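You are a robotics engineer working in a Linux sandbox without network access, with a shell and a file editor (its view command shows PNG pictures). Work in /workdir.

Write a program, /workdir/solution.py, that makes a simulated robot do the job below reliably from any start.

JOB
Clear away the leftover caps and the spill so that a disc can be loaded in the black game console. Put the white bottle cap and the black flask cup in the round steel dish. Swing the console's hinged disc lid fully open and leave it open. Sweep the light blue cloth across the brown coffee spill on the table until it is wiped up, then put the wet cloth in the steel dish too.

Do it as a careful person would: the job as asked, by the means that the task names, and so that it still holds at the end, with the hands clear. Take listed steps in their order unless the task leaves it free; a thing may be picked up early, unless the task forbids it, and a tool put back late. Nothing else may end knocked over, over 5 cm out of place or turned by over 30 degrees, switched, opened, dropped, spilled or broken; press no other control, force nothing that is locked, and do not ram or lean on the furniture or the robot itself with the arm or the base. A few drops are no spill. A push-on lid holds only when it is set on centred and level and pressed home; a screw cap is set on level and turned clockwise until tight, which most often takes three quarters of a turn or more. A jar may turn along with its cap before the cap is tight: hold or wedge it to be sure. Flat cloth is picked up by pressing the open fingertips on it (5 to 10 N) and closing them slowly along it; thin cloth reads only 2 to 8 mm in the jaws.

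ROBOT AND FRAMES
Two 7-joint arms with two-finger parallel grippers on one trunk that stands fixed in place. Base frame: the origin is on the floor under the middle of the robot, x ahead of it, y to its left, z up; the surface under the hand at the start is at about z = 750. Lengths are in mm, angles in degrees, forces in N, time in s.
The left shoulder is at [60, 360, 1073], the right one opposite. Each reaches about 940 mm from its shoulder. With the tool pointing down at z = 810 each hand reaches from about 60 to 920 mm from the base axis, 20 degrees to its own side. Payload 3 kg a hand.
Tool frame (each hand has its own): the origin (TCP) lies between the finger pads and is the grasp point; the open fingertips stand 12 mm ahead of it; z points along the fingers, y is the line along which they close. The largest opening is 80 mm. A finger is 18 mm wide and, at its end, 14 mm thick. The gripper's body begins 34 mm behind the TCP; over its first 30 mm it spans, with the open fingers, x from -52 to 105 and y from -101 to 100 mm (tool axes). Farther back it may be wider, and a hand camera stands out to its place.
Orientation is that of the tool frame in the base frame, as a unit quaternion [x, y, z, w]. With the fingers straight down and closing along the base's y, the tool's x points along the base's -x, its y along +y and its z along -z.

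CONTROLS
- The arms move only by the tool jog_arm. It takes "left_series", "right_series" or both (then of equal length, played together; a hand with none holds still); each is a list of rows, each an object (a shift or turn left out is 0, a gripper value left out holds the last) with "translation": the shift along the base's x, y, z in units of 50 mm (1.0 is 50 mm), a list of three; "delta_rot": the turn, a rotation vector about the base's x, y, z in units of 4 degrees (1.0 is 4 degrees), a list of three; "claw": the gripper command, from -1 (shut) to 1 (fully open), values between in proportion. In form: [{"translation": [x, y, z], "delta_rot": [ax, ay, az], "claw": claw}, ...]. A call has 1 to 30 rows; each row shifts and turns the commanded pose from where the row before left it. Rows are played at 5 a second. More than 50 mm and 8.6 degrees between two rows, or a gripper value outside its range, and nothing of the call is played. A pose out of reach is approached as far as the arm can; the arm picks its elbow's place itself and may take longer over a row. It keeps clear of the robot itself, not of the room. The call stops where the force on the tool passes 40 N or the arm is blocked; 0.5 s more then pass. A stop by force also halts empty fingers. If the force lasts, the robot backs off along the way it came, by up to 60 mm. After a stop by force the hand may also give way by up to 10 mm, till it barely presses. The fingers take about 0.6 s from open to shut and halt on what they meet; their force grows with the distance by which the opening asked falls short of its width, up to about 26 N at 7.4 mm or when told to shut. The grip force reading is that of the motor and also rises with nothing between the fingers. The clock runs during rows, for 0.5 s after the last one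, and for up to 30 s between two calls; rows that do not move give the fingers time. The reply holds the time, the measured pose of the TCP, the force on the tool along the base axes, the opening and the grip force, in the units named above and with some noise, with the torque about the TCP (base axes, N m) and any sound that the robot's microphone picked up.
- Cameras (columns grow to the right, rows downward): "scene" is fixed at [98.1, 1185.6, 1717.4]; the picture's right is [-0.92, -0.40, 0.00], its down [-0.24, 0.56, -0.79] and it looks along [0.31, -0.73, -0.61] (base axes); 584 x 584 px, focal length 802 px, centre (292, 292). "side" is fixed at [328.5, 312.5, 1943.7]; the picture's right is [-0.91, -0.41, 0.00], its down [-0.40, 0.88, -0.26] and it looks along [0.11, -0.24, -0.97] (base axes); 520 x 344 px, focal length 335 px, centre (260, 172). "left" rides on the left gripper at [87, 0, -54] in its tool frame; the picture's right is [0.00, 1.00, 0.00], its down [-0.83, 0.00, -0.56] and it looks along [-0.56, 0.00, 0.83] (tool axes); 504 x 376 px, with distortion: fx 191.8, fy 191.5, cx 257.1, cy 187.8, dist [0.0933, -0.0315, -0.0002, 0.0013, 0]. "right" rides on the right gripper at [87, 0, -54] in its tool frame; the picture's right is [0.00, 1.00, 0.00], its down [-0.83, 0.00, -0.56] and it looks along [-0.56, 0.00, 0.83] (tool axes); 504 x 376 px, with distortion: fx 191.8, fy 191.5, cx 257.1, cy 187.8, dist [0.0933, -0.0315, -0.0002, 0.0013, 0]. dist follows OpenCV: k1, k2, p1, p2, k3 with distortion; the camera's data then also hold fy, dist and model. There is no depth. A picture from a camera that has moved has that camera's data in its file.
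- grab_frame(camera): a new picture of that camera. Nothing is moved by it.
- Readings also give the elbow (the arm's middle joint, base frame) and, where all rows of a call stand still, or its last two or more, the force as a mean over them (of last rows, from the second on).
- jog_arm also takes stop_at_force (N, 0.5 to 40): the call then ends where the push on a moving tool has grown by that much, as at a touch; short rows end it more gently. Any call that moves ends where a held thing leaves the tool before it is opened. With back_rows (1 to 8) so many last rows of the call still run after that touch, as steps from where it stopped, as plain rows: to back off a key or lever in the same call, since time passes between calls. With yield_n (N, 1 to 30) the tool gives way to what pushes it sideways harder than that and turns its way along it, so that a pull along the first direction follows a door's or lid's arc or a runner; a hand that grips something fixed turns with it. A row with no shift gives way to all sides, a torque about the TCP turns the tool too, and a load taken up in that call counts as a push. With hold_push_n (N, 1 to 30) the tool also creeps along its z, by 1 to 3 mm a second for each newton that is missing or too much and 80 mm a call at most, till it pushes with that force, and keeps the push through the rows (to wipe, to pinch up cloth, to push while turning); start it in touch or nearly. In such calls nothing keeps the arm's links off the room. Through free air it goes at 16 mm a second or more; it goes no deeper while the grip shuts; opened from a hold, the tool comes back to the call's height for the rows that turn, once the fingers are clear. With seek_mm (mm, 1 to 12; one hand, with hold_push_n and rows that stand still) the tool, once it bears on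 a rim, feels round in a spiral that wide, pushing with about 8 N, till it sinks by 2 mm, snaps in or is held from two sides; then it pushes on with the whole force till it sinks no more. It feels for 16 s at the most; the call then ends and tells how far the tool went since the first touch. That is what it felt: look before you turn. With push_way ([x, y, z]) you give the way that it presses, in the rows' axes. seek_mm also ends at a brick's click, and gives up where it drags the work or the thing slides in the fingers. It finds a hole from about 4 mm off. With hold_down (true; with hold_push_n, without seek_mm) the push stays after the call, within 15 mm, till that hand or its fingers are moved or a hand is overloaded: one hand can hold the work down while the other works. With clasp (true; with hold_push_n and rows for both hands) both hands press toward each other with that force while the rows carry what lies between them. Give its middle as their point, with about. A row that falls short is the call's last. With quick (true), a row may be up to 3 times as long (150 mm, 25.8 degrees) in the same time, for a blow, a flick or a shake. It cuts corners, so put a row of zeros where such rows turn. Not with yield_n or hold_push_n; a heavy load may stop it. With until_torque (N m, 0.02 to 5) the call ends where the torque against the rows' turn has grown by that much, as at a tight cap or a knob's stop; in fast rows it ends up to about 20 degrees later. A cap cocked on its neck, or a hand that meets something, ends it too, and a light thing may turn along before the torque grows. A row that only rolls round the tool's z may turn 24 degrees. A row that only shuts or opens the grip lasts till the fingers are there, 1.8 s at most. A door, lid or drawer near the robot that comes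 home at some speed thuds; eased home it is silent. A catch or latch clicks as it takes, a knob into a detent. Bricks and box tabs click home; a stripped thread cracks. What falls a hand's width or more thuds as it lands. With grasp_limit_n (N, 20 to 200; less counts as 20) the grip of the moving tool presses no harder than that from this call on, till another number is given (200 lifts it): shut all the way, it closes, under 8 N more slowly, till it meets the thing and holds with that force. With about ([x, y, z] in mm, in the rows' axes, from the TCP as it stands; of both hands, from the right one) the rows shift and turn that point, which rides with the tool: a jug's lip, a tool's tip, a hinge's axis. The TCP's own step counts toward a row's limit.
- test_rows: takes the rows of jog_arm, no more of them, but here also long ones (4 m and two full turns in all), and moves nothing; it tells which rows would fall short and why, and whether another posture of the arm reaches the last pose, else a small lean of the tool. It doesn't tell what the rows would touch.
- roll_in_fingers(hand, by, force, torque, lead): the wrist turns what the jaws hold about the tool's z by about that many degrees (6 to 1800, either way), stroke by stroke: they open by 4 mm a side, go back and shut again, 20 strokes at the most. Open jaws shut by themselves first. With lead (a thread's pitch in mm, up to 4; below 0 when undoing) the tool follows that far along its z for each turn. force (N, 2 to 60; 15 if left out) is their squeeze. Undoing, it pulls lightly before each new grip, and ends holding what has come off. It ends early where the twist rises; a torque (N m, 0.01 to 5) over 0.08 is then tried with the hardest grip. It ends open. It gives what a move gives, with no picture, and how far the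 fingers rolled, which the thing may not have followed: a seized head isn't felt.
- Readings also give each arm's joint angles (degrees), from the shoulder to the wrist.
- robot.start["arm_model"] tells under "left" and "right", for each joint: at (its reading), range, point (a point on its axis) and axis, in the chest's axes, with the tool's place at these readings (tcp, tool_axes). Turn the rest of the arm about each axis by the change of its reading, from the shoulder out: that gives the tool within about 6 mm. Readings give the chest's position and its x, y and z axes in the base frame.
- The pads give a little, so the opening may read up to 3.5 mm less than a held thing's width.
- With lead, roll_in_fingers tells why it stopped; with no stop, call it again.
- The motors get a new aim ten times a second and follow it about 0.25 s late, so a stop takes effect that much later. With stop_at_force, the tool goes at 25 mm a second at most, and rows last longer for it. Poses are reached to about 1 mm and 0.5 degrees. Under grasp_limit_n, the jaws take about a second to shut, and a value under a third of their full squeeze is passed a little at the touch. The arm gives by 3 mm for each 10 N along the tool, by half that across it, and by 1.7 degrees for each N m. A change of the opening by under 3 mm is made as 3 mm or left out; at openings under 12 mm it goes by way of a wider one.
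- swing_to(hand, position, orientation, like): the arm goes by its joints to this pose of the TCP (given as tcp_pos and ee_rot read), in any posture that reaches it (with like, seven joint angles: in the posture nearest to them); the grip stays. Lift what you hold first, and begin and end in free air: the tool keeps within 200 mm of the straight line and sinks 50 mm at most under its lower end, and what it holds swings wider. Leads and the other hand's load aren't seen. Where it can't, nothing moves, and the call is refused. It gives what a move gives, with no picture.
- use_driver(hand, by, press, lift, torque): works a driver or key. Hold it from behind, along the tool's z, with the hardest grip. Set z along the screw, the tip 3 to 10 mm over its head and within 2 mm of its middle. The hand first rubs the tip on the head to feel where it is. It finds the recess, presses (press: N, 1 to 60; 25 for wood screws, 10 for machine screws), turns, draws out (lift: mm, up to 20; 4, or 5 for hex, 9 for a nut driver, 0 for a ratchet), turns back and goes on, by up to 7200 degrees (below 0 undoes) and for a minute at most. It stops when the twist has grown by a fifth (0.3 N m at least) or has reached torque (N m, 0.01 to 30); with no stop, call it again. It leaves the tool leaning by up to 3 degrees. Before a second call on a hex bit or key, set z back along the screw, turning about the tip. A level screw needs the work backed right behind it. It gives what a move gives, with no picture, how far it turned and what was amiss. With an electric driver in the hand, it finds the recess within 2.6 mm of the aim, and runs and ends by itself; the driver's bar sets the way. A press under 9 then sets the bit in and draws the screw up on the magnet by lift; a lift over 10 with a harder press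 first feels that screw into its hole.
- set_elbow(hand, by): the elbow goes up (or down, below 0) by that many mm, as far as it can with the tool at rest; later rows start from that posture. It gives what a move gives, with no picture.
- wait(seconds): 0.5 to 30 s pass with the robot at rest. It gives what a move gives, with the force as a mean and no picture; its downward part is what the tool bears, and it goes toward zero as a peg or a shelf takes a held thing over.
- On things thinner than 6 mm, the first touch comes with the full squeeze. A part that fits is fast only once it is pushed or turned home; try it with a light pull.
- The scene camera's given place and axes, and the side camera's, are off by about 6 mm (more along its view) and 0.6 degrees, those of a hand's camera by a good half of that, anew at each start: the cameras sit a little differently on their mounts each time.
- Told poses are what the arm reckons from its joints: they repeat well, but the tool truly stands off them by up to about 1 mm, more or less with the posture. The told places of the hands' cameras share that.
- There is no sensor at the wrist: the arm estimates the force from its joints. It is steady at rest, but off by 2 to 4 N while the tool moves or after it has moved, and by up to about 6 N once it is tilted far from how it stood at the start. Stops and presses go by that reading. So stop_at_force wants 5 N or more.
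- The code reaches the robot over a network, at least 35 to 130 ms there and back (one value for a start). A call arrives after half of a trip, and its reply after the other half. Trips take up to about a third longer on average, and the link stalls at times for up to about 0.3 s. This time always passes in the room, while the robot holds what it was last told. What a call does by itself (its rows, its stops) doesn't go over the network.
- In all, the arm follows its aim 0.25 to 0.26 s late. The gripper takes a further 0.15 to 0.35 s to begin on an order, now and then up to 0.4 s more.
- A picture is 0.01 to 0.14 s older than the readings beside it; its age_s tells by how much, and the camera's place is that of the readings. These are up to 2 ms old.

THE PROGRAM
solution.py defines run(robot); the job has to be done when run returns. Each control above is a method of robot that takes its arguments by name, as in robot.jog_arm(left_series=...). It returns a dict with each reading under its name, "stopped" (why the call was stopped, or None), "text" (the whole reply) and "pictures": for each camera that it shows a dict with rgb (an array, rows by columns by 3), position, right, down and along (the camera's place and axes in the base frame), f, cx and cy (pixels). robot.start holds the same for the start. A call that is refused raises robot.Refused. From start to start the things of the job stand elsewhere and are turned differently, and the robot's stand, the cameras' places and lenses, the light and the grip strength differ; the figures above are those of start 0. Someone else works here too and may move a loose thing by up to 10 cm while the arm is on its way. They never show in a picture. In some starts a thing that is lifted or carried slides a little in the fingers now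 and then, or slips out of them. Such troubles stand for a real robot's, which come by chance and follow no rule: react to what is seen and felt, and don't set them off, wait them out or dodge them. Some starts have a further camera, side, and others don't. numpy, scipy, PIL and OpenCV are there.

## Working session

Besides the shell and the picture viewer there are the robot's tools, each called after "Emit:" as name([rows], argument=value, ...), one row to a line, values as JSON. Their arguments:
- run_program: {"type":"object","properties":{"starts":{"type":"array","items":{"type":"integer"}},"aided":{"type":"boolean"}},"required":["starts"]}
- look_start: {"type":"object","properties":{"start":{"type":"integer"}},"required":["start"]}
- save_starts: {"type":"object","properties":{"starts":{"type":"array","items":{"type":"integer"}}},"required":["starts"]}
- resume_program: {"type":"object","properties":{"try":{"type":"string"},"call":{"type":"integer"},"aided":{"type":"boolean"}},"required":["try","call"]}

Start 0 reads:
clock: 0.0
left_tcp_pos: [509.6, 470.1, 1183.6]
left_ee_rot: [0.0, 1.0, 0.0, 0.0]
left_force: [0.0, 0.0, 0.0]
left_moment: [0.0, 0.0, 0.0]
left_finger_gap: 80.0
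left_gripper_force: 0.0
left_joint angles: [-11.7, -17.8, -1.8, 121.2, -0.6, 76.6, -13.3]
left_elbow: [42.2, 359.0, 1398.9]
right_tcp_pos: [578.6, 22.5, 1125.3]
right_ee_rot: [0.0, 1.0, 0.0, 0.0]
right_force: [0.0, 0.0, 0.0]
right_moment: [0.0, 0.0, 0.0]
right_finger_gap: 80.0
right_gripper_force: 0.0
right_joint angles: [35.6, 15.5, 1.0, 90.0, -0.3, 74.4, 36.6]
right_elbow: [193.1, -263.1, 1355.2]
chest position: [0.0, 0.0, 1072.8]
chest axes: [[1.0, -0.0002, 0.0], [0.0002, 1.0, 0.0], [0.0, 0.0, 1.0]]
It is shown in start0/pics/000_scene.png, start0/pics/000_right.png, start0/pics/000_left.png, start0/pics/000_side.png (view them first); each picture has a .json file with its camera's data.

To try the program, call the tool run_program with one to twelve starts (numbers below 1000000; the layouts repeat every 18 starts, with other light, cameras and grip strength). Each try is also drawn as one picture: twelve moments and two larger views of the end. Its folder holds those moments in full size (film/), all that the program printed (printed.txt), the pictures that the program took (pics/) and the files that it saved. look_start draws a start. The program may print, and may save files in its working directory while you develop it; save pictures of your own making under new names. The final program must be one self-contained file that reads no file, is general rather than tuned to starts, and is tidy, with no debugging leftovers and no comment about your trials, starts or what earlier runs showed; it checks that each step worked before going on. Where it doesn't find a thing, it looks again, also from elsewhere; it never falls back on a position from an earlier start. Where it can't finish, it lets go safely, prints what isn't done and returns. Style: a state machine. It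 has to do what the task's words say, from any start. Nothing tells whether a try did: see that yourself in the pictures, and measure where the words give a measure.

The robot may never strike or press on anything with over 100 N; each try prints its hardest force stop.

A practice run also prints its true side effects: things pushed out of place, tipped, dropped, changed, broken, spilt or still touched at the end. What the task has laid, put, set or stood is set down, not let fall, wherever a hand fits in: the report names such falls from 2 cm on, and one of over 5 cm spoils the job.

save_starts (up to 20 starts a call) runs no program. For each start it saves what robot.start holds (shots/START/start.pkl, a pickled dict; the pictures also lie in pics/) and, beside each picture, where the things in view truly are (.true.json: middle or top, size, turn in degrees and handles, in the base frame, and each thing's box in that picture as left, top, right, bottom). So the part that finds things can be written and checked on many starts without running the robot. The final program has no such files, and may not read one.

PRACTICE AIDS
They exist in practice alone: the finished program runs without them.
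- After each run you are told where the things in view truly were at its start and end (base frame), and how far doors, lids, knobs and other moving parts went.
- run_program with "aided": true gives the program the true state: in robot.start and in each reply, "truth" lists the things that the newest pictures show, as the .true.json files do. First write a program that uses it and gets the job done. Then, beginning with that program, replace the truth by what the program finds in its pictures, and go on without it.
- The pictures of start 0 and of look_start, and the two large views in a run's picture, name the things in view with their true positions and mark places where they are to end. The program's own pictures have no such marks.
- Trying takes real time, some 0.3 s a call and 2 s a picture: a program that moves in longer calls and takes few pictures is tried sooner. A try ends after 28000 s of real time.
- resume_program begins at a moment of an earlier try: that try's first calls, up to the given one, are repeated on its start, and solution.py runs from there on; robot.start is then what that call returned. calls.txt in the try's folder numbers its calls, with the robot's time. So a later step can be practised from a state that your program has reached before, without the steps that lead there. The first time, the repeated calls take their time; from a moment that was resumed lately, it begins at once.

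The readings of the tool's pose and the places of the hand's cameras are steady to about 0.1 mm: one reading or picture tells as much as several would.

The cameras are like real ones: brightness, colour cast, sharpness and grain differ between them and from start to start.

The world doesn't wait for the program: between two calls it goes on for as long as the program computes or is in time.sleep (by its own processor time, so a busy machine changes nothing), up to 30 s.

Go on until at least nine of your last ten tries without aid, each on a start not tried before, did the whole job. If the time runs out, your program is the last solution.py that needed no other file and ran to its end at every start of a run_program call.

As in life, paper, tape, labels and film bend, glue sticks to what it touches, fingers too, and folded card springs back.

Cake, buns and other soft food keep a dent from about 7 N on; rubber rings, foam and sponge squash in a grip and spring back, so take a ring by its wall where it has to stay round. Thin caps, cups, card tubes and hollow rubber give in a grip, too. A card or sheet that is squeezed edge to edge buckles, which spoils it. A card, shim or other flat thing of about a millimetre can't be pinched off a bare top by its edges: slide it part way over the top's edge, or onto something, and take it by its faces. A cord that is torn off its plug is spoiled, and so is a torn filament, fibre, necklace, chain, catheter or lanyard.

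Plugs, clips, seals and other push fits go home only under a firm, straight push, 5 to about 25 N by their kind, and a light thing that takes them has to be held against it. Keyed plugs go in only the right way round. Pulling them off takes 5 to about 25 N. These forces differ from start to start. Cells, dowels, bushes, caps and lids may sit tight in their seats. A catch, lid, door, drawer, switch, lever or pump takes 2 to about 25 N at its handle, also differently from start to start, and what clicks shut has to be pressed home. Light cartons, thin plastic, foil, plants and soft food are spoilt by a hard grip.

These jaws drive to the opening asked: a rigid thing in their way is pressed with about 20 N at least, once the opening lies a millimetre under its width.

```bash
cd /workdir; ls -laR . | head -50; cat start0/pics/*.json; nproc; free -g; python3 -c "import cv2, scipy, numpy; print(cv2.__version__, scipy.__version__, numpy.__version__)"
```

```text
.:
total 16
drwxr-xr-x  4 agent agent 4096 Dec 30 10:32 .
drwxr-xr-x 22 root  root  4096 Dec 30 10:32 ..
drwxr-xr-x  2 agent agent 4096 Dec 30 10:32 pics
drwxr-xr-x  3 agent agent 4096 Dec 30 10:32 start0

./pics:
total 8
drwxr-xr-x 2 agent agent 4096 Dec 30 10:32 .
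drwxr-xr-x 4 agent agent 4096 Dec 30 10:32 ..

./start0:
total 12
drwxr-xr-x 3 agent agent 4096 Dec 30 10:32 .
drwxr-xr-x 4 agent agent 4096 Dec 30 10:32 ..
drwxr-xr-x 2 agent agent 4096 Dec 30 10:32 pics

./start0/pics:
total 1392
drwxr-xr-x 2 agent agent   4096 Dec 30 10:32 .
drwxr-xr-x 3 agent agent   4096 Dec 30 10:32 ..
-rw-r--r-- 1 agent agent    272 Jan  1  1970 000_left.json
-rw-r--r-- 1 agent agent 283114 Jan  1  1970 000_left.png
-rw-r--r-- 1 agent agent    270 Jan  1  1970 000_right.json
-rw-r--r-- 1 agent agent 261070 Jan  1  1970 000_right.png
-rw-r--r-- 1 agent agent    195 Jan  1  1970 000_scene.json
-rw-r--r-- 1 agent agent 558371 Jan  1  1970 000_scene.png
-rw-r--r-- 1 agent agent    196 Jan  1  1970 000_side.json
-rw-r--r-- 1 agent agent 290449 Jan  1  1970 000_side.png
{"position": [422.8, 471.1, 1237.1], "right": [0.002, 1.0, 0.0003], "down": [0.8267, -0.0019, 0.5627], "along": [0.5627, -0.0009, -0.8267], "f": 191.8, "cx": 257.1, "cy": 187.8, "fy": 191.5, "dist": [0.0933, -0.0315, -0.0002, 0.0013, 0], "model": "radial", "age_s": 0.104}{"position": [492.3, 22.4, 1178.7], "right": [0.0017, 1.0, 0.0007], "down": [0.8265, -0.0019, 0.563], "along": [0.563, -0.0004, -0.8265], "f": 191.8, "cx": 257.1, "cy": 187.8, "fy": 191.5, "dist": [0.0933, -0.0315, -0.0002, 0.0013, 0], "model": "radial", "age_s": 0.099}{"position": [98.1, 1185.6, 1717.4], "right": [-0.9184, -0.3958, 0.0], "down": [-0.2409, 0.559, -0.7934], "along": [0.314, -0.7286, -0.6087], "f": 802.3, "cx": 292.0, "cy": 292.0, "age_s": 0.101}{"position": [328.5, 312.5, 1943.7], "right": [-0.911, -0.4125, 0.0], "down": [-0.3983, 0.8795, -0.2604], "along": [0.1074, -0.2372, -0.9655], "f": 335.4, "cx": 260.0, "cy": 172.0, "age_s": 0.124}2
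               total        used        free      shared  buff/cache   available
Mem:               3           0           3           0           0           3
Swap:              0           0           0
4.12.0 1.16.1 2.3.5
```

View /workdir/start0/pics/000_scene.png

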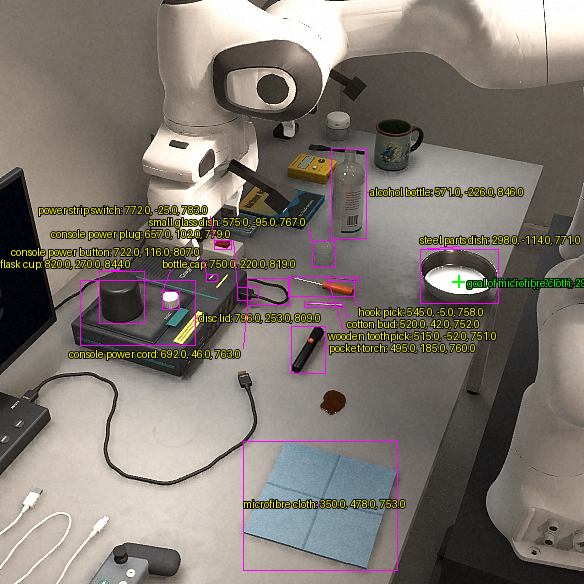

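View /workdir/start0/pics/000_right.png

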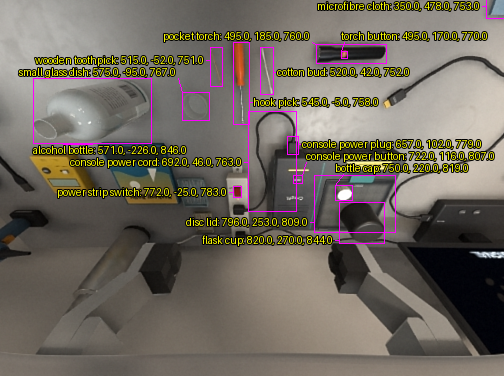

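View /workdir/start0/pics/000_left.png

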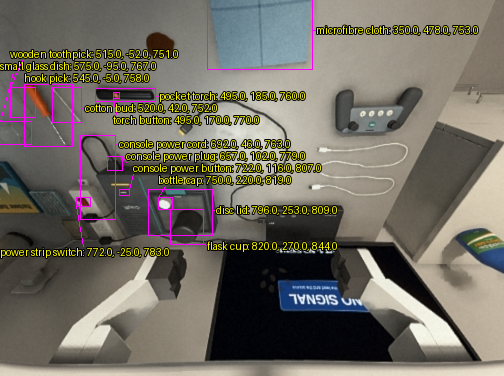

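View /workdir/start0/pics/000_side.png

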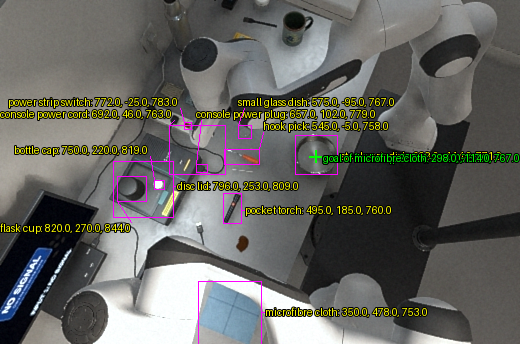

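Emit:
save_starts(starts=[0,1,2,3,4,5,6,7,8,9,10,11,12,13,14,15,16,17])

```text
shots/0: start.pkl, pics/000_scene.true.json, pics/000_right.true.json, pics/000_left.true.json, pics/000_side.true.json
shots/1: start.pkl, pics/000_scene.true.json, pics/000_right.true.json, pics/000_left.true.json, pics/000_side.true.json
shots/2: start.pkl, pics/000_scene.true.json, pics/000_right.true.json, pics/000_left.true.json, pics/000_side.true.json
shots/3: start.pkl, pics/000_scene.true.json, pics/000_right.true.json, pics/000_left.true.json, pics/000_side.true.json
shots/4: start.pkl, pics/000_scene.true.json, pics/000_right.true.json, pics/000_left.true.json, pics/000_side.true.json
shots/5: start.pkl, pics/000_scene.true.json, pics/000_right.true.json, pics/000_left.true.json, pics/000_side.true.json
shots/6: start.pkl, pics/000_scene.true.json, pics/000_right.true.json, pics/000_left.true.json, pics/000_side.true.json
shots/7: start.pkl, pics/000_scene.true.json, pics/000_right.true.json, pics/000_left.true.json, pics/000_side.true.json
shots/8: start.pkl, pics/000_scene.true.json, pics/000_right.true.json, pics/000_left.true.json, pics/000_side.true.json
shots/9: start.pkl, pics/000_scene.true.json, pics/000_right.true.json, pics/000_left.true.json, pics/000_side.true.json
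shots/10: start.pkl, pics/000_scene.true.json, pics/000_right.true.json, pics/000_left.true.json, pics/000_side.true.json
shots/11: start.pkl, pics/000_scene.true.json, pics/000_right.true.json, pics/000_left.true.json, pics/000_side.true.json
shots/12: start.pkl, pics/000_scene.true.json, pics/000_right.true.json, pics/000_left.true.json, pics/000_side.true.json
shots/13: start.pkl, pics/000_scene.true.json, pics/000_right.true.json, pics/000_left.true.json, pics/000_side.true.json
shots/14: start.pkl, pics/000_scene.true.json, pics/000_right.true.json, pics/000_left.true.json, pics/000_side.true.json
shots/15: start.pkl, pics/000_scene.true.json, pics/000_right.true.json, pics/000_left.true.json, pics/000_side.true.json
shots/16: start.pkl, pics/000_scene.true.json, pics/000_right.true.json, pics/000_left.true.json, pics/000_side.true.json
shots/17: start.pkl, pics/000_scene.true.json, pics/000_right.true.json, pics/000_left.true.json, pics/000_side.true.json
```

```bash
cd /workdir; ls shots/0 shots/0/pics; cat shots/0/pics/000_scene.true.json; echo; python3 -c "
import pickle
s=pickle.load(open('shots/0/start.pkl','rb'))
for k,v in s.items():
    if k=='pictures':
        for c,p in v.items(): print(c,{a:(b if a!='rgb' else b.shape) for a,b in p.items()})
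    else: print(k,repr(v))
"
```

```text
shots/0:
pics
start.pkl

shots/0/pics:
000_left.json
000_left.png
000_left.true.json
000_right.json
000_right.png
000_right.true.json
000_scene.json
000_scene.png
000_scene.true.json
000_side.json
000_side.png
000_side.true.json
{"time_s": 0.0, "things": [{"name": "bottle cap", "centre": [750.0, 220.0, 819.0], "size": [30.0, 30.0, 18.0], "yaw": -90.0, "tilt": 0, "foot_top_z": [811.0, 828.0], "box": [162, 291, 179, 309]}, {"name": "steel parts dish", "centre": [298.0, -114.0, 771.0], "size": [150.0, 146.0, 42.0], "yaw": -105.0, "tilt": 0, "foot_top_z": [750.0, 792.0], "box": [420, 249, 498, 303]}, {"name": "flask cup", "centre": [820.0, 270.0, 844.0], "size": [74.0, 72.0, 66.0], "yaw": -90.0, "tilt": 0, "foot_top_z": [811.0, 877.0], "box": [99, 271, 144, 323]}, {"name": "disc lid", "centre": [796.0, 253.0, 809.0], "handles": [[711.0, 253.0, 814.0]], "moves": "turns", "axis": [0.0, 1.0, 0.0], "pivot": [877.0, 200.0, 810.0], "now": -0.0, "shut_open": [0.0, 100.0], "box": [80, 280, 195, 345]}, {"name": "microfibre cloth", "centre": [350.0, 478.0, 753.0], "corners": [[445.0, 395.0, 755.0], [434.0, 574.0, 753.0], [254.0, 561.0, 754.0], [266.0, 383.0, 753.0]], "top_z": 756.0, "own_corners": [[254.0, 561.0, 754.0], [266.0, 383.0, 753.0], [445.0, 395.0, 755.0], [434.0, 574.0, 753.0]], "lies_open": 1.0, "box": [243, 441, 397, 570]}, {"name": "console power button", "centre": [722.0, 116.0, 807.0], "handles": [[722.0, 116.0, 809.0]], "moves": "slides", "axis": [0.0, 0.0, -1.0], "now": -0.0, "shut_open": [0.0, 2.0], "box": [206, 274, 217, 281]}, {"name": "console power plug", "centre": [657.0, 102.0, 779.0], "size": [22.0, 14.0, 51.0], "yaw": -90.0, "tilt": 90, "foot_top_z": [772.0, 786.0], "box": [237, 287, 258, 300]}, {"name": "hook pick",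 "centre": [545.0, -5.0, 758.0], "size": [136.0, 23.0, 17.0], "yaw": 1.0, "tilt": 0, "foot_top_z": [750.0, 767.0], "box": [288, 277, 354, 296]}, {"name": "cotton bud", "centre": [520.0, 42.0, 752.0], "size": [76.0, 5.0, 5.0], "yaw": 17.0, "tilt": 0, "foot_top_z": [750.0, 755.0], "box": [304, 302, 343, 307]}, {"name": "small glass dish", "centre": [575.0, -95.0, 767.0], "size": [47.0, 46.0, 34.0], "yaw": -90.0, "tilt": 0, "foot_top_z": [750.0, 784.0], "box": [312, 241, 335, 267]}, {"name": "console power cord", "centre": [692.0, 46.0, 763.0], "corners": [[812.0, 35.0, 780.0], [602.0, 94.0, 770.0], [596.0, 42.0, 753.0], [825.0, 2.0, 794.0]], "top_z": 794.0, "box": [247, 278, 289, 305]}, {"name": "alcohol bottle", "centre": [571.0, -226.0, 846.0], "size": [68.0, 67.0, 193.0], "yaw": -30.0, "tilt": 0, "foot_top_z": [750.0, 943.0], "box": [331, 148, 366, 238]}, {"name": "wooden toothpick", "centre": [515.0, -52.0, 751.0], "size": [65.0, 2.0, 2.0], "yaw": 13.0, "tilt": 0, "foot_top_z": [750.0, 752.0], "box": [328, 277, 358, 281]}, {"name": "torch button", "centre": [495.0, 170.0, 770.0], "handles": [[495.0, 170.0, 772.0]], "moves": "slides", "axis": [0.0, -0.02, -1.0], "now": -0.0, "shut_open": [0.0, 2.0]}, {"name": "power strip switch", "centre": [772.0, -25.0, 783.0], "handles": [[773.0, -25.0, 787.0]], "moves": "turns", "axis": [0.0, 1.0, 0.0], "pivot": [772.0, -25.0, 782.0], "now": 12.0, "shut_open": [-12.0, 12.0], "box": [214, 240, 231, 249]}, {"name": "pocket torch", "centre": [495.0, 185.0, 760.0], "size": [110.0, 22.0, 22.0], "yaw": -90.0, "tilt": 1, "foot_top_z": [748.0, 772.0], "box": [291, 326, 325, 373]}]}
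stopped None
text 'clock: 0.0\nleft_tcp_pos: [509.6, 470.1, 1183.6]\nleft_ee_rot: [0.0, 1.0, 0.0, 0.0]\nleft_force: [0.0, 0.0, 0.0]\nleft_moment: [0.0, 0.0, 0.0]\nleft_finger_gap: 80.0\nleft_gripper_force: 0.0\nleft_joint angles: [-11.7, -17.8, -1.8, 121.2, -0.6, 76.6, -13.3]\nleft_elbow: [42.2, 359.0, 1398.9]\nright_tcp_pos: [578.6, 22.5, 1125.3]\nright_ee_rot: [0.0, 1.0, 0.0, 0.0]\nright_force: [0.0, 0.0, 0.0]\nright_moment: [0.0, 0.0, 0.0]\nright_finger_gap: 80.0\nright_gripper_force: 0.0\nright_joint angles: [35.6, 15.5, 1.0, 90.0, -0.3, 74.4, 36.6]\nright_elbow: [193.1, -263.1, 1355.2]\nchest position: [0.0, 0.0, 1072.8]\nchest axes: [[1.0, -0.0002, 0.0], [0.0002, 1.0, 0.0], [0.0, 0.0, 1.0]]'
clock 0.0
left_tcp_pos [509.6, 470.1, 1183.6]
left_ee_rot [0.0, 1.0, 0.0, 0.0]
left_force [0.0, 0.0, 0.0]
left_moment [0.0, 0.0, 0.0]
left_finger_gap 80.0
left_gripper_force 0.0
left_joint angles [-11.7, -17.8, -1.8, 121.2, -0.6, 76.6, -13.3]
left_elbow [42.2, 359.0, 1398.9]
right_tcp_pos [578.6, 22.5, 1125.3]
right_ee_rot [0.0, 1.0, 0.0, 0.0]
right_force [0.0, 0.0, 0.0]
right_moment [0.0, 0.0, 0.0]
right_finger_gap 80.0
right_gripper_force 0.0
right_joint angles [35.6, 15.5, 1.0, 90.0, -0.3, 74.4, 36.6]
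right_elbow [193.1, -263.1, 1355.2]
chest position [0.0, 0.0, 1072.8]
chest axes [[1.0, -0.0002, 0.0], [0.0002, 1.0, 0.0], [0.0, 0.0, 1.0]]
scene {'position': array([  98.1, 1185.6, 1717.4]), 'right': array([-0.9184, -0.3958,  0.    ]), 'down': array([-0.2409,  0.559 , -0.7934]), 'along': array([ 0.314 , -0.7286, -0.6087]), 'f': 802.3, 'cx': 292.0, 'cy': 292.0, 'age_s': 0.101, 'rgb': (584, 584, 3)}
right {'position': array([ 492.3,   22.4, 1178.7]), 'right': array([1.7e-03, 1.0e+00, 7.0e-04]), 'down': array([ 0.8265, -0.0019,  0.563 ]), 'along': array([ 5.630e-01, -4.000e-04, -8.265e-01]), 'f': 191.8, 'cx': 257.1, 'cy': 187.8, 'fy': 191.5, 'dist': array([ 0.0933, -0.0315, -0.0002,  0.0013,  0.    ]), 'model': 'radial', 'age_s': 0.099, 'rgb': (376, 504, 3)}
left {'position': array([ 422.8,  471.1, 1237.1]), 'right': array([2.e-03, 1.e+00, 3.e-04]), 'down': array([ 0.8267, -0.0019,  0.5627]), 'along': array([ 0.5627, -0.0009, -0.8267]), 'f': 191.8, 'cx': 257.1, 'cy': 187.8, 'fy': 191.5, 'dist': array([ 0.0933, -0.0315, -0.0002,  0.0013,  0.    ]), 'model': 'radial', 'age_s': 0.104, 'rgb': (376, 504, 3)}
side {'position': array([ 328.5,  312.5, 1943.7]), 'right': array([-0.911 , -0.4125,  0.    ]), 'down': array([-0.3983,  0.8795, -0.2604]), 'along': array([ 0.1074, -0.2372, -0.9655]), 'f': 335.4, 'cx': 260.0, 'cy': 172.0, 'age_s': 0.124, 'rgb': (344, 520, 3)}
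arm_model {'left': {'at': [-11.72, -17.8, -1.82, 121.17, -0.57, 76.61, -13.34], 'range': [[-164.0, 164.0], [-99.0, 99.0], [-164.0, 164.0], [6.0, 174.0], [-164.0, 164.0], [-33.0, 179.0], [-209.0, 119.0]], 'point': [[60.0, 360.0, 0.0], [60.0, 360.0, 0.0], [-34.6, 340.4, 300.9], [41.7, 358.9, 326.1], [423.6, 450.2, 317.5], [423.6, 450.2, 317.5], [509.3, 470.4, 210.6]], 'axis': [[0.0, 0.0, -1.0], [-0.2032, 0.9791, 0.0], [0.2994, 0.0621, -0.9521], [-0.2326, 0.9725, -0.0097], [-0.9467, -0.2242, 0.2313], [-0.2304, 0.9731, -0.0001], [-0.0003, 0.0, 1.0]], 'slides': [False, False, False, False, False, False, False], 'tcp': [509.3, 470.4, 110.6], 'tool_axes': [[-1.0, 0.0003, -0.0003], [0.0003, 1.0, 0.0], [0.0003, 0.0, -1.0]]}, 'right': {'at': [35.57, 15.55, 0.99, 89.98, -0.28, 74.44, 36.6], 'range': [[-164.0, 164.0], [-99.0, 99.0], [-164.0, 164.0], [6.0, 174.0], [-164.0, 164.0], [-33.0, 179.0], [-209.0, 119.0]], 'point': [[60.0, -360.0, 0.0], [60.0, -360.0, 0.0], [128.9, -310.7, 304.4], [192.7, -263.4, 282.3], [507.7, -30.0, 259.1], [507.7, -30.0, 259.1], [578.5, 22.5, 152.1]], 'axis': [[0.0, 0.0, 1.0], [-0.5817, 0.8134, 0.0], [0.218, 0.1559, 0.9634], [-0.5951, 0.8037, 0.0046], [0.7736, 0.5744, -0.2676], [-0.5961, 0.8029, -0.0001], [0.0006, 0.0004, -1.0]], 'slides': [False, False, False, False, False, False, False], 'tcp': [578.5, 22.6, 52.1], 'tool_axes': [[-1.0, 0.0001, -0.0006], [0.0001, 1.0, 0.0004], [0.0006, 0.0004, -1.0]]}}
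```

```bash
cd /workdir; mkdir -p dev view; cat > dev/summ.py <<'E'
import pickle, json, sys, numpy as np, cv2, os
ids=[int(a) for a in sys.argv[1:]] or range(18)
for i in ids:
    s=pickle.load(open(f'shots/{i}/start.pkl','rb'))
    T={}
    for c in s['pictures']:
        for t in json.load(open(f'shots/{i}/pics/000_{c}.true.json'))['things']: T[t['name']]=t
    print(i,list(s['pictures']),'L',s['left_tcp_pos'],s['left_ee_rot'],'R',s['right_tcp_pos'],s['right_ee_rot'],s['chest position'])
    for n in ['bottle cap','flask cup','steel parts dish','disc lid','microfibre cloth','alcohol bottle','pocket torch']:
        t=T.get(n)
        if t: print('   ',n,{k:v for k,v in t.items() if k in('centre','size','yaw','handles','axis','pivot','foot_top_z','corners','now')})
        else: print('   ',n,None)
    print('    others',[n for n in T if n not in ['bottle cap','flask cup','steel parts dish','disc lid','microfibre cloth','alcohol bottle','pocket torch']])
E
python3 dev/summ.py
```

```text
0 ['scene', 'right', 'left', 'side'] L [509.6, 470.1, 1183.6] [0.0, 1.0, 0.0, 0.0] R [578.6, 22.5, 1125.3] [0.0, 1.0, 0.0, 0.0] [0.0, 0.0, 1072.8]
    bottle cap {'centre': [750.0, 220.0, 819.0], 'size': [30.0, 30.0, 18.0], 'yaw': -90.0, 'foot_top_z': [811.0, 828.0]}
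    flask cup {'centre': [820.0, 270.0, 844.0], 'size': [74.0, 72.0, 66.0], 'yaw': -90.0, 'foot_top_z': [811.0, 877.0]}
    steel parts dish {'centre': [298.0, -114.0, 771.0], 'size': [150.0, 146.0, 42.0], 'yaw': -105.0, 'foot_top_z': [750.0, 792.0]}
    disc lid {'centre': [796.0, 253.0, 809.0], 'handles': [[711.0, 253.0, 814.0]], 'axis': [0.0, 1.0, 0.0], 'pivot': [877.0, 200.0, 810.0], 'now': -0.0}
    microfibre cloth {'centre': [350.0, 478.0, 753.0], 'corners': [[445.0, 395.0, 755.0], [434.0, 574.0, 753.0], [254.0, 561.0, 754.0], [266.0, 383.0, 753.0]]}
    alcohol bottle {'centre': [571.0, -226.0, 846.0], 'size': [68.0, 67.0, 193.0], 'yaw': -30.0, 'foot_top_z': [750.0, 943.0]}
    pocket torch {'centre': [495.0, 185.0, 760.0], 'size': [110.0, 22.0, 22.0], 'yaw': -90.0, 'foot_top_z': [748.0, 772.0]}
    others ['console power button', 'console power plug', 'hook pick', 'cotton bud', 'small glass dish', 'console power cord', 'wooden toothpick', 'torch button', 'power strip switch']
1 ['scene', 'right', 'left', 'side'] L [368.1, 388.4, 1213.3] [-0.002, 1.0, -0.001, -0.001] R [485.2, -8.7, 1206.7] [0.0, 1.0, 0.0, 0.0] [0.0, -0.0, 1072.9]
    bottle cap {'centre': [750.0, 220.0, 819.0], 'size': [30.0, 30.0, 18.0], 'yaw': -90.0, 'foot_top_z': [811.0, 828.0]}
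    flask cup {'centre': [820.0, 270.0, 844.0], 'size': [74.0, 72.0, 66.0], 'yaw': -90.0, 'foot_top_z': [811.0, 877.0]}
    steel parts dish {'centre': [313.0, -23.0, 771.0], 'size': [150.0, 146.0, 42.0], 'yaw': -128.0, 'foot_top_z': [750.0, 792.0]}
    disc lid {'centre': [796.0, 253.0, 809.0], 'handles': [[711.0, 253.0, 814.0]], 'axis': [0.0, 1.0, 0.0], 'pivot': [877.0, 200.0, 810.0], 'now': -0.0}
    microfibre cloth {'centre': [350.0, 478.0, 753.0], 'corners': [[445.0, 395.0, 755.0], [434.0, 574.0, 753.0], [254.0, 561.0, 754.0], [266.0, 383.0, 753.0]]}
    alcohol bottle {'centre': [500.0, -190.0, 846.0], 'size': [68.0, 67.0, 193.0], 'yaw': 60.0, 'foot_top_z': [750.0, 943.0]}
    pocket torch None
    others ['hook pick']
2 ['scene', 'right', 'left', 'side'] L [505.2, 433.4, 1170.5] [0.001, 1.0, 0.0, 0.0] R [523.0, 28.6, 1212.5] [-0.001, 1.0, 0.0, 0.0] [0.1, -0.0, 1073.2]
    bottle cap {'centre': [750.0, 220.0, 819.0], 'size': [30.0, 30.0, 18.0], 'yaw': -90.0, 'foot_top_z': [811.0, 828.0]}
    flask cup {'centre': [820.0, 270.0, 844.0], 'size': [74.0, 72.0, 66.0], 'yaw': -90.0, 'foot_top_z': [811.0, 877.0]}
    steel parts dish {'centre': [310.0, 0.0, 771.0], 'size': [150.0, 146.0, 42.0], 'yaw': -21.0, 'foot_top_z': [750.0, 792.0]}
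    disc lid {'centre': [796.0, 253.0, 809.0], 'handles': [[711.0, 253.0, 814.0]], 'axis': [0.0, 1.0, 0.0], 'pivot': [877.0, 200.0, 810.0], 'now': -0.0}
    microfibre cloth {'centre': [350.0, 478.0, 753.0], 'corners': [[445.0, 395.0, 755.0], [434.0, 574.0, 753.0], [254.0, 561.0, 754.0], [266.0, 383.0, 753.0]]}
    alcohol bottle {'centre': [495.0, -180.0, 846.0], 'size': [68.0, 67.0, 193.0], 'yaw': -123.0, 'foot_top_z': [750.0, 943.0]}
    pocket torch None
    others ['console video plug', 'video lead']
3 ['scene', 'right', 'left', 'side'] L [483.5, 502.1, 1213.4] [0.001, 1.0, 0.0, 0.0] R [406.3, -55.8, 1110.2] [0.0, 1.0, 0.0, 0.0] [0.1, -0.1, 1073.1]
    bottle cap {'centre': [750.0, 170.0, 819.0], 'size': [30.0, 30.0, 18.0], 'yaw': -90.0, 'foot_top_z': [811.0, 828.0]}
    flask cup {'centre': [820.0, 220.0, 844.0], 'size': [74.0, 72.0, 66.0], 'yaw': -90.0, 'foot_top_z': [811.0, 877.0]}
    steel parts dish {'centre': [323.0, 59.0, 771.0], 'size': [150.0, 146.0, 42.0], 'yaw': -123.0, 'foot_top_z': [750.0, 792.0]}
    disc lid {'centre': [796.0, 203.0, 809.0], 'handles': [[711.0, 203.0, 814.0]], 'axis': [0.0, 1.0, 0.0], 'pivot': [877.0, 150.0, 810.0], 'now': -0.0}
    microfibre cloth {'centre': [350.0, 428.0, 753.0], 'corners': [[445.0, 345.0, 755.0], [434.0, 524.0, 753.0], [254.0, 511.0, 754.0], [266.0, 333.0, 753.0]]}
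    alcohol bottle {'centre': [511.0, -301.0, 846.0], 'size': [68.0, 67.0, 193.0], 'yaw': -70.0, 'foot_top_z': [750.0, 943.0]}
    pocket torch {'centre': [495.0, 135.0, 760.0], 'size': [110.0, 22.0, 22.0], 'yaw': -90.0, 'foot_top_z': [748.0, 772.0]}
    others ['hook pick', 'wooden toothpick', 'cotton bud', 'small glass dish', 'console power plug']
4 ['scene', 'right', 'left', 'side'] L [471.7, 396.4, 1197.4] [0.0, 1.0, 0.0, 0.001] R [508.5, -119.1, 1128.2] [-0.001, 1.0, 0.0, 0.0] [0.1, -0.0, 1073.1]
    bottle cap {'centre': [750.0, 120.0, 819.0], 'size': [30.0, 30.0, 18.0], 'yaw': -90.0, 'foot_top_z': [811.0, 828.0]}
    flask cup {'centre': [820.0, 170.0, 844.0], 'size': [74.0, 72.0, 66.0], 'yaw': -90.0, 'foot_top_z': [811.0, 877.0]}
    steel parts dish {'centre': [290.0, -217.0, 771.0], 'size': [150.0, 146.0, 42.0], 'yaw': 156.0, 'foot_top_z': [750.0, 792.0]}
    disc lid {'centre': [796.0, 153.0, 809.0], 'handles': [[711.0, 153.0, 814.0]], 'axis': [0.0, 1.0, 0.0], 'pivot': [877.0, 100.0, 810.0], 'now': -0.0}
    microfibre cloth {'centre': [350.0, 378.0, 753.0], 'corners': [[445.0, 295.0, 755.0], [434.0, 474.0, 753.0], [254.0, 461.0, 754.0], [266.0, 283.0, 753.0]]}
    alcohol bottle {'centre': [582.0, -292.0, 846.0], 'size': [68.0, 67.0, 193.0], 'yaw': -156.0, 'foot_top_z': [750.0, 943.0]}
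    pocket torch {'centre': [495.0, 85.0, 760.0], 'size': [110.0, 22.0, 22.0], 'yaw': -90.0, 'foot_top_z': [748.0, 772.0]}
    others ['hook pick', 'small glass dish', 'wooden toothpick', 'cotton bud', 'console power plug', 'torch button', 'console power button', 'console power cord', 'power strip switch']
5 ['scene', 'right', 'left', 'side'] L [376.0, 368.0, 1169.0] [0.0, 1.0, 0.0, 0.0] R [535.1, -21.5, 1149.2] [0.0, 1.0, 0.0, 0.0] [0.1, 0.0, 1072.8]
    bottle cap {'centre': [750.0, 170.0, 819.0], 'size': [30.0, 30.0, 18.0], 'yaw': -90.0, 'foot_top_z': [811.0, 828.0]}
    flask cup {'centre': [820.0, 220.0, 844.0], 'size': [74.0, 72.0, 66.0], 'yaw': -90.0, 'foot_top_z': [811.0, 877.0]}
    steel parts dish {'centre': [296.0, 84.0, 771.0], 'size': [150.0, 146.0, 42.0], 'yaw': 89.0, 'foot_top_z': [750.0, 792.0]}
    disc lid {'centre': [796.0, 203.0, 809.0], 'handles': [[711.0, 203.0, 814.0]], 'axis': [0.0, 1.0, 0.0], 'pivot': [877.0, 150.0, 810.0], 'now': -0.0}
    microfibre cloth {'centre': [350.0, 428.0, 753.0], 'corners': [[445.0, 345.0, 755.0], [434.0, 524.0, 753.0], [254.0, 511.0, 754.0], [266.0, 333.0, 753.0]]}
    alcohol bottle {'centre': [595.0, -267.0, 846.0], 'size': [68.0, 67.0, 193.0], 'yaw': -156.0, 'foot_top_z': [750.0, 943.0]}
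    pocket torch {'centre': [495.0, 135.0, 760.0], 'size': [110.0, 22.0, 22.0], 'yaw': -90.0, 'foot_top_z': [748.0, 772.0]}
    others ['hook pick', 'cotton bud', 'console power plug', 'console power button', 'small glass dish', 'wooden toothpick', 'torch button', 'console power cord', 'power strip switch']
6 ['scene', 'right', 'left', 'side'] L [493.9, 429.4, 1120.0] [0.0, 1.0, 0.0, 0.001] R [484.7, 12.9, 1180.3] [0.0, 1.0, 0.0, 0.0] [0.0, -0.1, 1072.9]
    bottle cap {'centre': [800.0, 220.0, 819.0], 'size': [30.0, 30.0, 18.0], 'yaw': -90.0, 'foot_top_z': [811.0, 828.0]}
    flask cup {'centre': [870.0, 270.0, 844.0], 'size': [74.0, 72.0, 66.0], 'yaw': -90.0, 'foot_top_z': [811.0, 877.0]}
    steel parts dish {'centre': [369.0, 34.0, 771.0], 'size': [150.0, 146.0, 42.0], 'yaw': 51.0, 'foot_top_z': [750.0, 792.0]}
    disc lid {'centre': [846.0, 253.0, 809.0], 'handles': [[761.0, 253.0, 814.0]], 'axis': [0.0, 1.0, 0.0], 'pivot': [927.0, 200.0, 810.0], 'now': -0.0}
    microfibre cloth {'centre': [400.0, 478.0, 753.0], 'corners': [[495.0, 395.0, 755.0], [484.0, 574.0, 753.0], [304.0, 561.0, 754.0], [316.0, 383.0, 753.0]]}
    alcohol bottle {'centre': [637.0, -196.0, 846.0], 'size': [68.0, 67.0, 193.0], 'yaw': -110.0, 'foot_top_z': [750.0, 943.0]}
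    pocket torch {'centre': [545.0, 185.0, 760.0], 'size': [110.0, 22.0, 22.0], 'yaw': -90.0, 'foot_top_z': [748.0, 772.0]}
    others ['console video plug', 'video lead', 'hook pick', 'right thumb stick', 'cotton bud', 'torch button', 'wooden toothpick', 'right stick dome', 'number four button']
7 ['scene', 'right', 'left', 'side'] L [436.6, 291.0, 1192.8] [0.0, 1.0, 0.0, -0.001] R [484.2, -27.1, 1116.2] [0.0, 1.0, 0.0, 0.0] [0.2, -0.2, 1073.0]
    bottle cap {'centre': [750.0, 120.0, 819.0], 'size': [30.0, 30.0, 18.0], 'yaw': -90.0, 'foot_top_z': [811.0, 828.0]}
    flask cup {'centre': [820.0, 170.0, 844.0], 'size': [74.0, 72.0, 66.0], 'yaw': -90.0, 'foot_top_z': [811.0, 877.0]}
    steel parts dish {'centre': [323.0, -50.0, 771.0], 'size': [150.0, 146.0, 42.0], 'yaw': -160.0, 'foot_top_z': [750.0, 792.0]}
    disc lid {'centre': [796.0, 153.0, 809.0], 'handles': [[711.0, 153.0, 814.0]], 'axis': [0.0, 1.0, 0.0], 'pivot': [877.0, 100.0, 810.0], 'now': -0.0}
    microfibre cloth {'centre': [350.0, 378.0, 753.0], 'corners': [[445.0, 295.0, 755.0], [434.0, 474.0, 753.0], [254.0, 461.0, 754.0], [266.0, 283.0, 753.0]]}
    alcohol bottle {'centre': [497.0, -251.0, 846.0], 'size': [68.0, 67.0, 193.0], 'yaw': -173.0, 'foot_top_z': [750.0, 943.0]}
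    pocket torch {'centre': [495.0, 85.0, 760.0], 'size': [110.0, 22.0, 22.0], 'yaw': -90.0, 'foot_top_z': [748.0, 772.0]}
    others ['torch button', 'cotton bud', 'hook pick', 'console power plug', 'wooden toothpick', 'console power button', 'small glass dish', 'console power cord', 'console video plug']
8 ['scene', 'right', 'left', 'side'] L [416.0, 356.7, 1204.7] [0.0, 1.0, 0.0, 0.0] R [518.5, -49.5, 1205.7] [0.0, 1.0, 0.0, 0.0] [-0.0, -0.1, 1073.0]
    bottle cap {'centre': [750.0, 170.0, 819.0], 'size': [30.0, 30.0, 18.0], 'yaw': -90.0, 'foot_top_z': [811.0, 828.0]}
    flask cup {'centre': [820.0, 220.0, 844.0], 'size': [74.0, 72.0, 66.0], 'yaw': -90.0, 'foot_top_z': [811.0, 877.0]}
    steel parts dish {'centre': [357.0, -162.0, 771.0], 'size': [150.0, 146.0, 42.0], 'yaw': -171.0, 'foot_top_z': [750.0, 792.0]}
    disc lid {'centre': [796.0, 203.0, 809.0], 'handles': [[711.0, 203.0, 814.0]], 'axis': [0.0, 1.0, 0.0], 'pivot': [877.0, 150.0, 810.0], 'now': -0.0}
    microfibre cloth {'centre': [350.0, 428.0, 753.0], 'corners': [[445.0, 345.0, 755.0], [434.0, 524.0, 753.0], [254.0, 511.0, 754.0], [266.0, 333.0, 753.0]]}
    alcohol bottle {'centre': [527.0, -238.0, 846.0], 'size': [68.0, 67.0, 193.0], 'yaw': -38.0, 'foot_top_z': [750.0, 943.0]}
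    pocket torch None
    others ['hook pick']
9 ['scene', 'right', 'left', 'side'] L [382.8, 348.7, 1121.6] [0.0, 1.0, 0.0, 0.0] R [485.4, -6.3, 1209.3] [0.0, 1.0, 0.0, 0.0] [0.1, -0.1, 1073.2]
    bottle cap {'centre': [750.0, 220.0, 819.0], 'size': [30.0, 30.0, 18.0], 'yaw': -90.0, 'foot_top_z': [811.0, 828.0]}
    flask cup {'centre': [820.0, 270.0, 844.0], 'size': [74.0, 72.0, 66.0], 'yaw': -90.0, 'foot_top_z': [811.0, 877.0]}
    steel parts dish {'centre': [353.0, -77.0, 771.0], 'size': [150.0, 146.0, 42.0], 'yaw': 23.0, 'foot_top_z': [750.0, 792.0]}
    disc lid {'centre': [796.0, 253.0, 809.0], 'handles': [[711.0, 253.0, 814.0]], 'axis': [0.0, 1.0, 0.0], 'pivot': [877.0, 200.0, 810.0], 'now': -0.0}
    microfibre cloth {'centre': [350.0, 478.0, 753.0], 'corners': [[445.0, 395.0, 755.0], [434.0, 574.0, 753.0], [254.0, 561.0, 754.0], [266.0, 383.0, 753.0]]}
    alcohol bottle None
    pocket torch {'centre': [495.0, 185.0, 760.0], 'size': [110.0, 22.0, 22.0], 'yaw': -90.0, 'foot_top_z': [748.0, 772.0]}
    others ['console video plug']
10 ['scene', 'right', 'left', 'side'] L [501.8, 313.3, 1136.5] [-0.001, 1.0, -0.001, 0.001] R [549.4, -58.2, 1153.5] [0.0, 1.0, 0.0, 0.0] [-0.2, -0.0, 1072.9]
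    bottle cap {'centre': [800.0, 120.0, 819.0], 'size': [30.0, 30.0, 18.0], 'yaw': -90.0, 'foot_top_z': [811.0, 828.0]}
    flask cup {'centre': [870.0, 170.0, 844.0], 'size': [74.0, 72.0, 66.0], 'yaw': -90.0, 'foot_top_z': [811.0, 877.0]}
    steel parts dish {'centre': [390.0, -88.0, 771.0], 'size': [150.0, 146.0, 42.0], 'yaw': 173.0, 'foot_top_z': [750.0, 792.0]}
    disc lid {'centre': [846.0, 153.0, 809.0], 'handles': [[761.0, 153.0, 814.0]], 'axis': [0.0, 1.0, 0.0], 'pivot': [927.0, 100.0, 810.0], 'now': -0.0}
    microfibre cloth {'centre': [400.0, 378.0, 753.0], 'corners': [[495.0, 295.0, 755.0], [484.0, 474.0, 753.0], [304.0, 461.0, 754.0], [316.0, 283.0, 753.0]]}
    alcohol bottle {'centre': [730.0, -191.0, 846.0], 'size': [68.0, 67.0, 193.0], 'yaw': 140.0, 'foot_top_z': [750.0, 943.0]}
    pocket torch {'centre': [545.0, 85.0, 760.0], 'size': [110.0, 22.0, 22.0], 'yaw': -90.0, 'foot_top_z': [748.0, 772.0]}
    others ['hook pick', 'cotton bud', 'torch button', 'console power plug', 'wooden toothpick', 'console video plug', 'console power button', 'small glass dish', 'console power cord']
11 ['scene', 'right', 'left', 'side'] L [449.8, 448.8, 1135.5] [0.0, 1.0, 0.0, 0.0] R [485.0, -12.6, 1183.4] [0.0, 1.0, 0.0, 0.0] [0.1, -0.1, 1073.0]
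    bottle cap {'centre': [750.0, 170.0, 819.0], 'size': [30.0, 30.0, 18.0], 'yaw': -90.0, 'foot_top_z': [811.0, 828.0]}
    flask cup {'centre': [820.0, 220.0, 844.0], 'size': [74.0, 72.0, 66.0], 'yaw': -90.0, 'foot_top_z': [811.0, 877.0]}
    steel parts dish {'centre': [357.0, -99.0, 771.0], 'size': [150.0, 146.0, 42.0], 'yaw': -140.0, 'foot_top_z': [750.0, 792.0]}
    disc lid {'centre': [796.0, 203.0, 809.0], 'handles': [[711.0, 203.0, 814.0]], 'axis': [0.0, 1.0, 0.0], 'pivot': [877.0, 150.0, 810.0], 'now': -0.0}
    microfibre cloth {'centre': [350.0, 428.0, 753.0], 'corners': [[445.0, 345.0, 755.0], [434.0, 524.0, 753.0], [254.0, 511.0, 754.0], [266.0, 333.0, 753.0]]}
    alcohol bottle {'centre': [685.0, -172.0, 846.0], 'size': [68.0, 67.0, 193.0], 'yaw': -102.0, 'foot_top_z': [750.0, 943.0]}
    pocket torch None
    others ['right thumb stick', 'right stick dome', 'number four button', 'hook pick', 'number three button', 'cotton bud', 'torch button', 'video lead', 'link button', 'number two button']
12 ['scene', 'right', 'left', 'side'] L [431.9, 330.1, 1138.5] [0.0, 1.0, 0.0, 0.0] R [485.0, -13.0, 1161.3] [0.0, 1.0, 0.0, 0.0] [-0.2, -0.1, 1073.0]
    bottle cap {'centre': [750.0, 170.0, 819.0], 'size': [30.0, 30.0, 18.0], 'yaw': -90.0, 'foot_top_z': [811.0, 828.0]}
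    flask cup {'centre': [820.0, 220.0, 844.0], 'size': [74.0, 72.0, 66.0], 'yaw': -90.0, 'foot_top_z': [811.0, 877.0]}
    steel parts dish {'centre': [305.0, -27.0, 771.0], 'size': [150.0, 146.0, 42.0], 'yaw': -156.0, 'foot_top_z': [750.0, 792.0]}
    disc lid {'centre': [796.0, 203.0, 809.0], 'handles': [[711.0, 203.0, 814.0]], 'axis': [0.0, 1.0, 0.0], 'pivot': [877.0, 150.0, 810.0], 'now': -0.0}
    microfibre cloth {'centre': [350.0, 428.0, 753.0], 'corners': [[445.0, 345.0, 755.0], [434.0, 524.0, 753.0], [254.0, 511.0, 754.0], [266.0, 333.0, 753.0]]}
    alcohol bottle {'centre': [589.0, -279.0, 846.0], 'size': [68.0, 67.0, 193.0], 'yaw': 42.0, 'foot_top_z': [750.0, 943.0]}
    pocket torch {'centre': [495.0, 135.0, 760.0], 'size': [110.0, 22.0, 22.0], 'yaw': -90.0, 'foot_top_z': [748.0, 772.0]}
    others ['hook pick', 'cotton bud', 'torch button', 'console video plug', 'wooden toothpick', 'console power plug', 'small glass dish', 'console power button', 'console power cord']
13 ['scene', 'right', 'left', 'side'] L [459.6, 276.8, 1200.5] [0.0, 1.0, 0.0, 0.0] R [481.4, -59.6, 1153.9] [0.0, 1.0, 0.0, 0.0] [0.0, -0.0, 1073.0]
    bottle cap {'centre': [750.0, 120.0, 819.0], 'size': [30.0, 30.0, 18.0], 'yaw': -90.0, 'foot_top_z': [811.0, 828.0]}
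    flask cup {'centre': [820.0, 170.0, 844.0], 'size': [74.0, 72.0, 66.0], 'yaw': -90.0, 'foot_top_z': [811.0, 877.0]}
    steel parts dish {'centre': [298.0, -150.0, 771.0], 'size': [150.0, 146.0, 42.0], 'yaw': -36.0, 'foot_top_z': [750.0, 792.0]}
    disc lid {'centre': [796.0, 153.0, 809.0], 'handles': [[711.0, 153.0, 814.0]], 'axis': [0.0, 1.0, 0.0], 'pivot': [877.0, 100.0, 810.0], 'now': -0.0}
    microfibre cloth {'centre': [350.0, 378.0, 753.0], 'corners': [[445.0, 295.0, 755.0], [434.0, 474.0, 753.0], [254.0, 461.0, 754.0], [266.0, 283.0, 753.0]]}
    alcohol bottle {'centre': [587.0, -309.0, 846.0], 'size': [68.0, 67.0, 193.0], 'yaw': 147.0, 'foot_top_z': [750.0, 943.0]}
    pocket torch {'centre': [495.0, 85.0, 760.0], 'size': [110.0, 22.0, 22.0], 'yaw': -90.0, 'foot_top_z': [748.0, 772.0]}
    others ['hook pick', 'cotton bud', 'wooden toothpick', 'console power plug', 'small glass dish', 'console power button', 'console power cord']
14 ['scene', 'right', 'left', 'side'] L [383.4, 390.8, 1114.4] [0.0, 1.0, 0.001, 0.0] R [404.9, -66.6, 1109.4] [0.0, 1.0, 0.0, 0.0] [0.1, -0.1, 1073.0]
    bottle cap {'centre': [750.0, 170.0, 819.0], 'size': [30.0, 30.0, 18.0], 'yaw': -90.0, 'foot_top_z': [811.0, 828.0]}
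    flask cup {'centre': [820.0, 220.0, 844.0], 'size': [74.0, 72.0, 66.0], 'yaw': -90.0, 'foot_top_z': [811.0, 877.0]}
    steel parts dish {'centre': [308.0, 16.0, 771.0], 'size': [150.0, 146.0, 42.0], 'yaw': -79.0, 'foot_top_z': [750.0, 792.0]}
    disc lid {'centre': [796.0, 203.0, 809.0], 'handles': [[711.0, 203.0, 814.0]], 'axis': [0.0, 1.0, 0.0], 'pivot': [877.0, 150.0, 810.0], 'now': -0.0}
    microfibre cloth {'centre': [350.0, 428.0, 753.0], 'corners': [[445.0, 345.0, 755.0], [434.0, 524.0, 753.0], [254.0, 511.0, 754.0], [266.0, 333.0, 753.0]]}
    alcohol bottle {'centre': [592.0, -353.0, 846.0], 'size': [68.0, 67.0, 193.0], 'yaw': -153.0, 'foot_top_z': [750.0, 943.0]}
    pocket torch {'centre': [495.0, 135.0, 760.0], 'size': [110.0, 22.0, 22.0], 'yaw': -90.0, 'foot_top_z': [748.0, 772.0]}
    others ['hook pick', 'wooden toothpick', 'cotton bud', 'small glass dish', 'console video plug', 'console power plug', 'right thumb stick']
15 ['scene', 'right', 'left', 'side'] L [501.9, 461.9, 1126.7] [0.0, 1.0, 0.0, 0.0] R [409.1, -34.1, 1194.6] [0.0, 1.0, 0.0, 0.0] [0.1, 0.2, 1072.8]
    bottle cap {'centre': [800.0, 220.0, 819.0], 'size': [30.0, 30.0, 18.0], 'yaw': -90.0, 'foot_top_z': [811.0, 828.0]}
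    flask cup {'centre': [870.0, 270.0, 844.0], 'size': [74.0, 72.0, 66.0], 'yaw': -90.0, 'foot_top_z': [811.0, 877.0]}
    steel parts dish {'centre': [377.0, 82.0, 771.0], 'size': [150.0, 146.0, 42.0], 'yaw': -101.0, 'foot_top_z': [750.0, 792.0]}
    disc lid {'centre': [846.0, 253.0, 809.0], 'handles': [[761.0, 253.0, 814.0]], 'axis': [0.0, 1.0, 0.0], 'pivot': [927.0, 200.0, 810.0], 'now': -0.0}
    microfibre cloth {'centre': [400.0, 478.0, 753.0], 'corners': [[495.0, 395.0, 755.0], [484.0, 574.0, 753.0], [304.0, 561.0, 754.0], [316.0, 383.0, 753.0]]}
    alcohol bottle {'centre': [555.0, -211.0, 846.0], 'size': [68.0, 67.0, 193.0], 'yaw': 0.0, 'foot_top_z': [750.0, 943.0]}
    pocket torch None
    others ['right thumb stick', 'console video plug', 'video lead', 'right stick dome', 'number four button', 'number three button']
16 ['scene', 'right', 'left', 'side'] L [496.5, 460.1, 1196.8] [0.0, 1.0, 0.0, 0.0] R [602.8, -131.2, 1107.8] [0.0, 1.0, 0.0, 0.0] [0.1, -0.1, 1072.8]
    bottle cap {'centre': [750.0, 170.0, 819.0], 'size': [30.0, 30.0, 18.0], 'yaw': -90.0, 'foot_top_z': [811.0, 828.0]}
    flask cup {'centre': [820.0, 220.0, 844.0], 'size': [74.0, 72.0, 66.0], 'yaw': -90.0, 'foot_top_z': [811.0, 877.0]}
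    steel parts dish {'centre': [375.0, -205.0, 771.0], 'size': [150.0, 146.0, 42.0], 'yaw': 0.0, 'foot_top_z': [750.0, 792.0]}
    disc lid {'centre': [796.0, 203.0, 809.0], 'handles': [[711.0, 203.0, 814.0]], 'axis': [0.0, 1.0, 0.0], 'pivot': [877.0, 150.0, 810.0], 'now': -0.0}
    microfibre cloth {'centre': [350.0, 428.0, 753.0], 'corners': [[445.0, 345.0, 755.0], [434.0, 524.0, 753.0], [254.0, 511.0, 754.0], [266.0, 333.0, 753.0]]}
    alcohol bottle {'centre': [675.0, -145.0, 846.0], 'size': [68.0, 67.0, 193.0], 'yaw': -63.0, 'foot_top_z': [750.0, 943.0]}
    pocket torch None
    others ['small glass dish', 'wooden toothpick', 'hook pick', 'power strip switch', 'console power cord', 'console power button', 'console power plug', 'cotton bud', 'console mains plug']
17 ['scene', 'right', 'left', 'side'] L [445.2, 371.8, 1179.5] [0.0, 1.0, 0.0, 0.0] R [540.8, -58.8, 1126.1] [0.0, 1.0, 0.0, 0.0] [0.2, 0.2, 1073.1]
    bottle cap {'centre': [750.0, 170.0, 819.0], 'size': [30.0, 30.0, 18.0], 'yaw': -90.0, 'foot_top_z': [811.0, 828.0]}
    flask cup {'centre': [820.0, 220.0, 844.0], 'size': [74.0, 72.0, 66.0], 'yaw': -90.0, 'foot_top_z': [811.0, 877.0]}
    steel parts dish {'centre': [371.0, -71.0, 771.0], 'size': [150.0, 146.0, 42.0], 'yaw': -76.0, 'foot_top_z': [750.0, 792.0]}
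    disc lid {'centre': [796.0, 203.0, 809.0], 'handles': [[711.0, 203.0, 814.0]], 'axis': [0.0, 1.0, 0.0], 'pivot': [877.0, 150.0, 810.0], 'now': -0.0}
    microfibre cloth {'centre': [350.0, 428.0, 753.0], 'corners': [[445.0, 345.0, 755.0], [434.0, 524.0, 753.0], [254.0, 511.0, 754.0], [266.0, 333.0, 753.0]]}
    alcohol bottle {'centre': [569.0, -257.0, 846.0], 'size': [68.0, 67.0, 193.0], 'yaw': -133.0, 'foot_top_z': [750.0, 943.0]}
    pocket torch {'centre': [495.0, 135.0, 760.0], 'size': [110.0, 22.0, 22.0], 'yaw': -90.0, 'foot_top_z': [748.0, 772.0]}
    others ['hook pick', 'small glass dish', 'cotton bud', 'wooden toothpick', 'console power plug', 'console power button', 'console power cord', 'torch button', 'power strip switch']
```

```bash
cd /workdir; cat > dev/mont.py <<'E'
import pickle, sys, numpy as np, cv2
def mont(ims,cols,size=None):
    h=max(i.shape[0] for i in ims); w=max(i.shape[1] for i in ims)
    rows=(len(ims)+cols-1)//cols
    M=np.zeros((rows*h,cols*w,3),np.uint8)
    for k,i in enumerate(ims):
        M[k//cols*h:k//cols*h+i.shape[0],k%cols*w:k%cols*w+i.shape[1]]=i
    return M
if __name__=='__main__':
    cam=sys.argv[1]; out=sys.argv[2]; ims=[]
    for i in sys.argv[3:]:
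        s=pickle.load(open(f'shots/{i}/start.pkl','rb'))
        if cam in s['pictures']:
            im=s['pictures'][cam]['rgb'][:,:,::-1].copy()
            cv2.putText(im,i,(5,20),0,0.7,(0,255,255),2); ims.append(im)
    cv2.imwrite(out,mont(ims,3))
E
python3 dev/mont.py scene view/a.png 0 1 2 3 4 5; python3 dev/mont.py scene view/b.png 6 7 8 9 10 11;python3 dev/mont.py scene view/c.png 12 13 14 15 16 17
```

```text
(no output)
```

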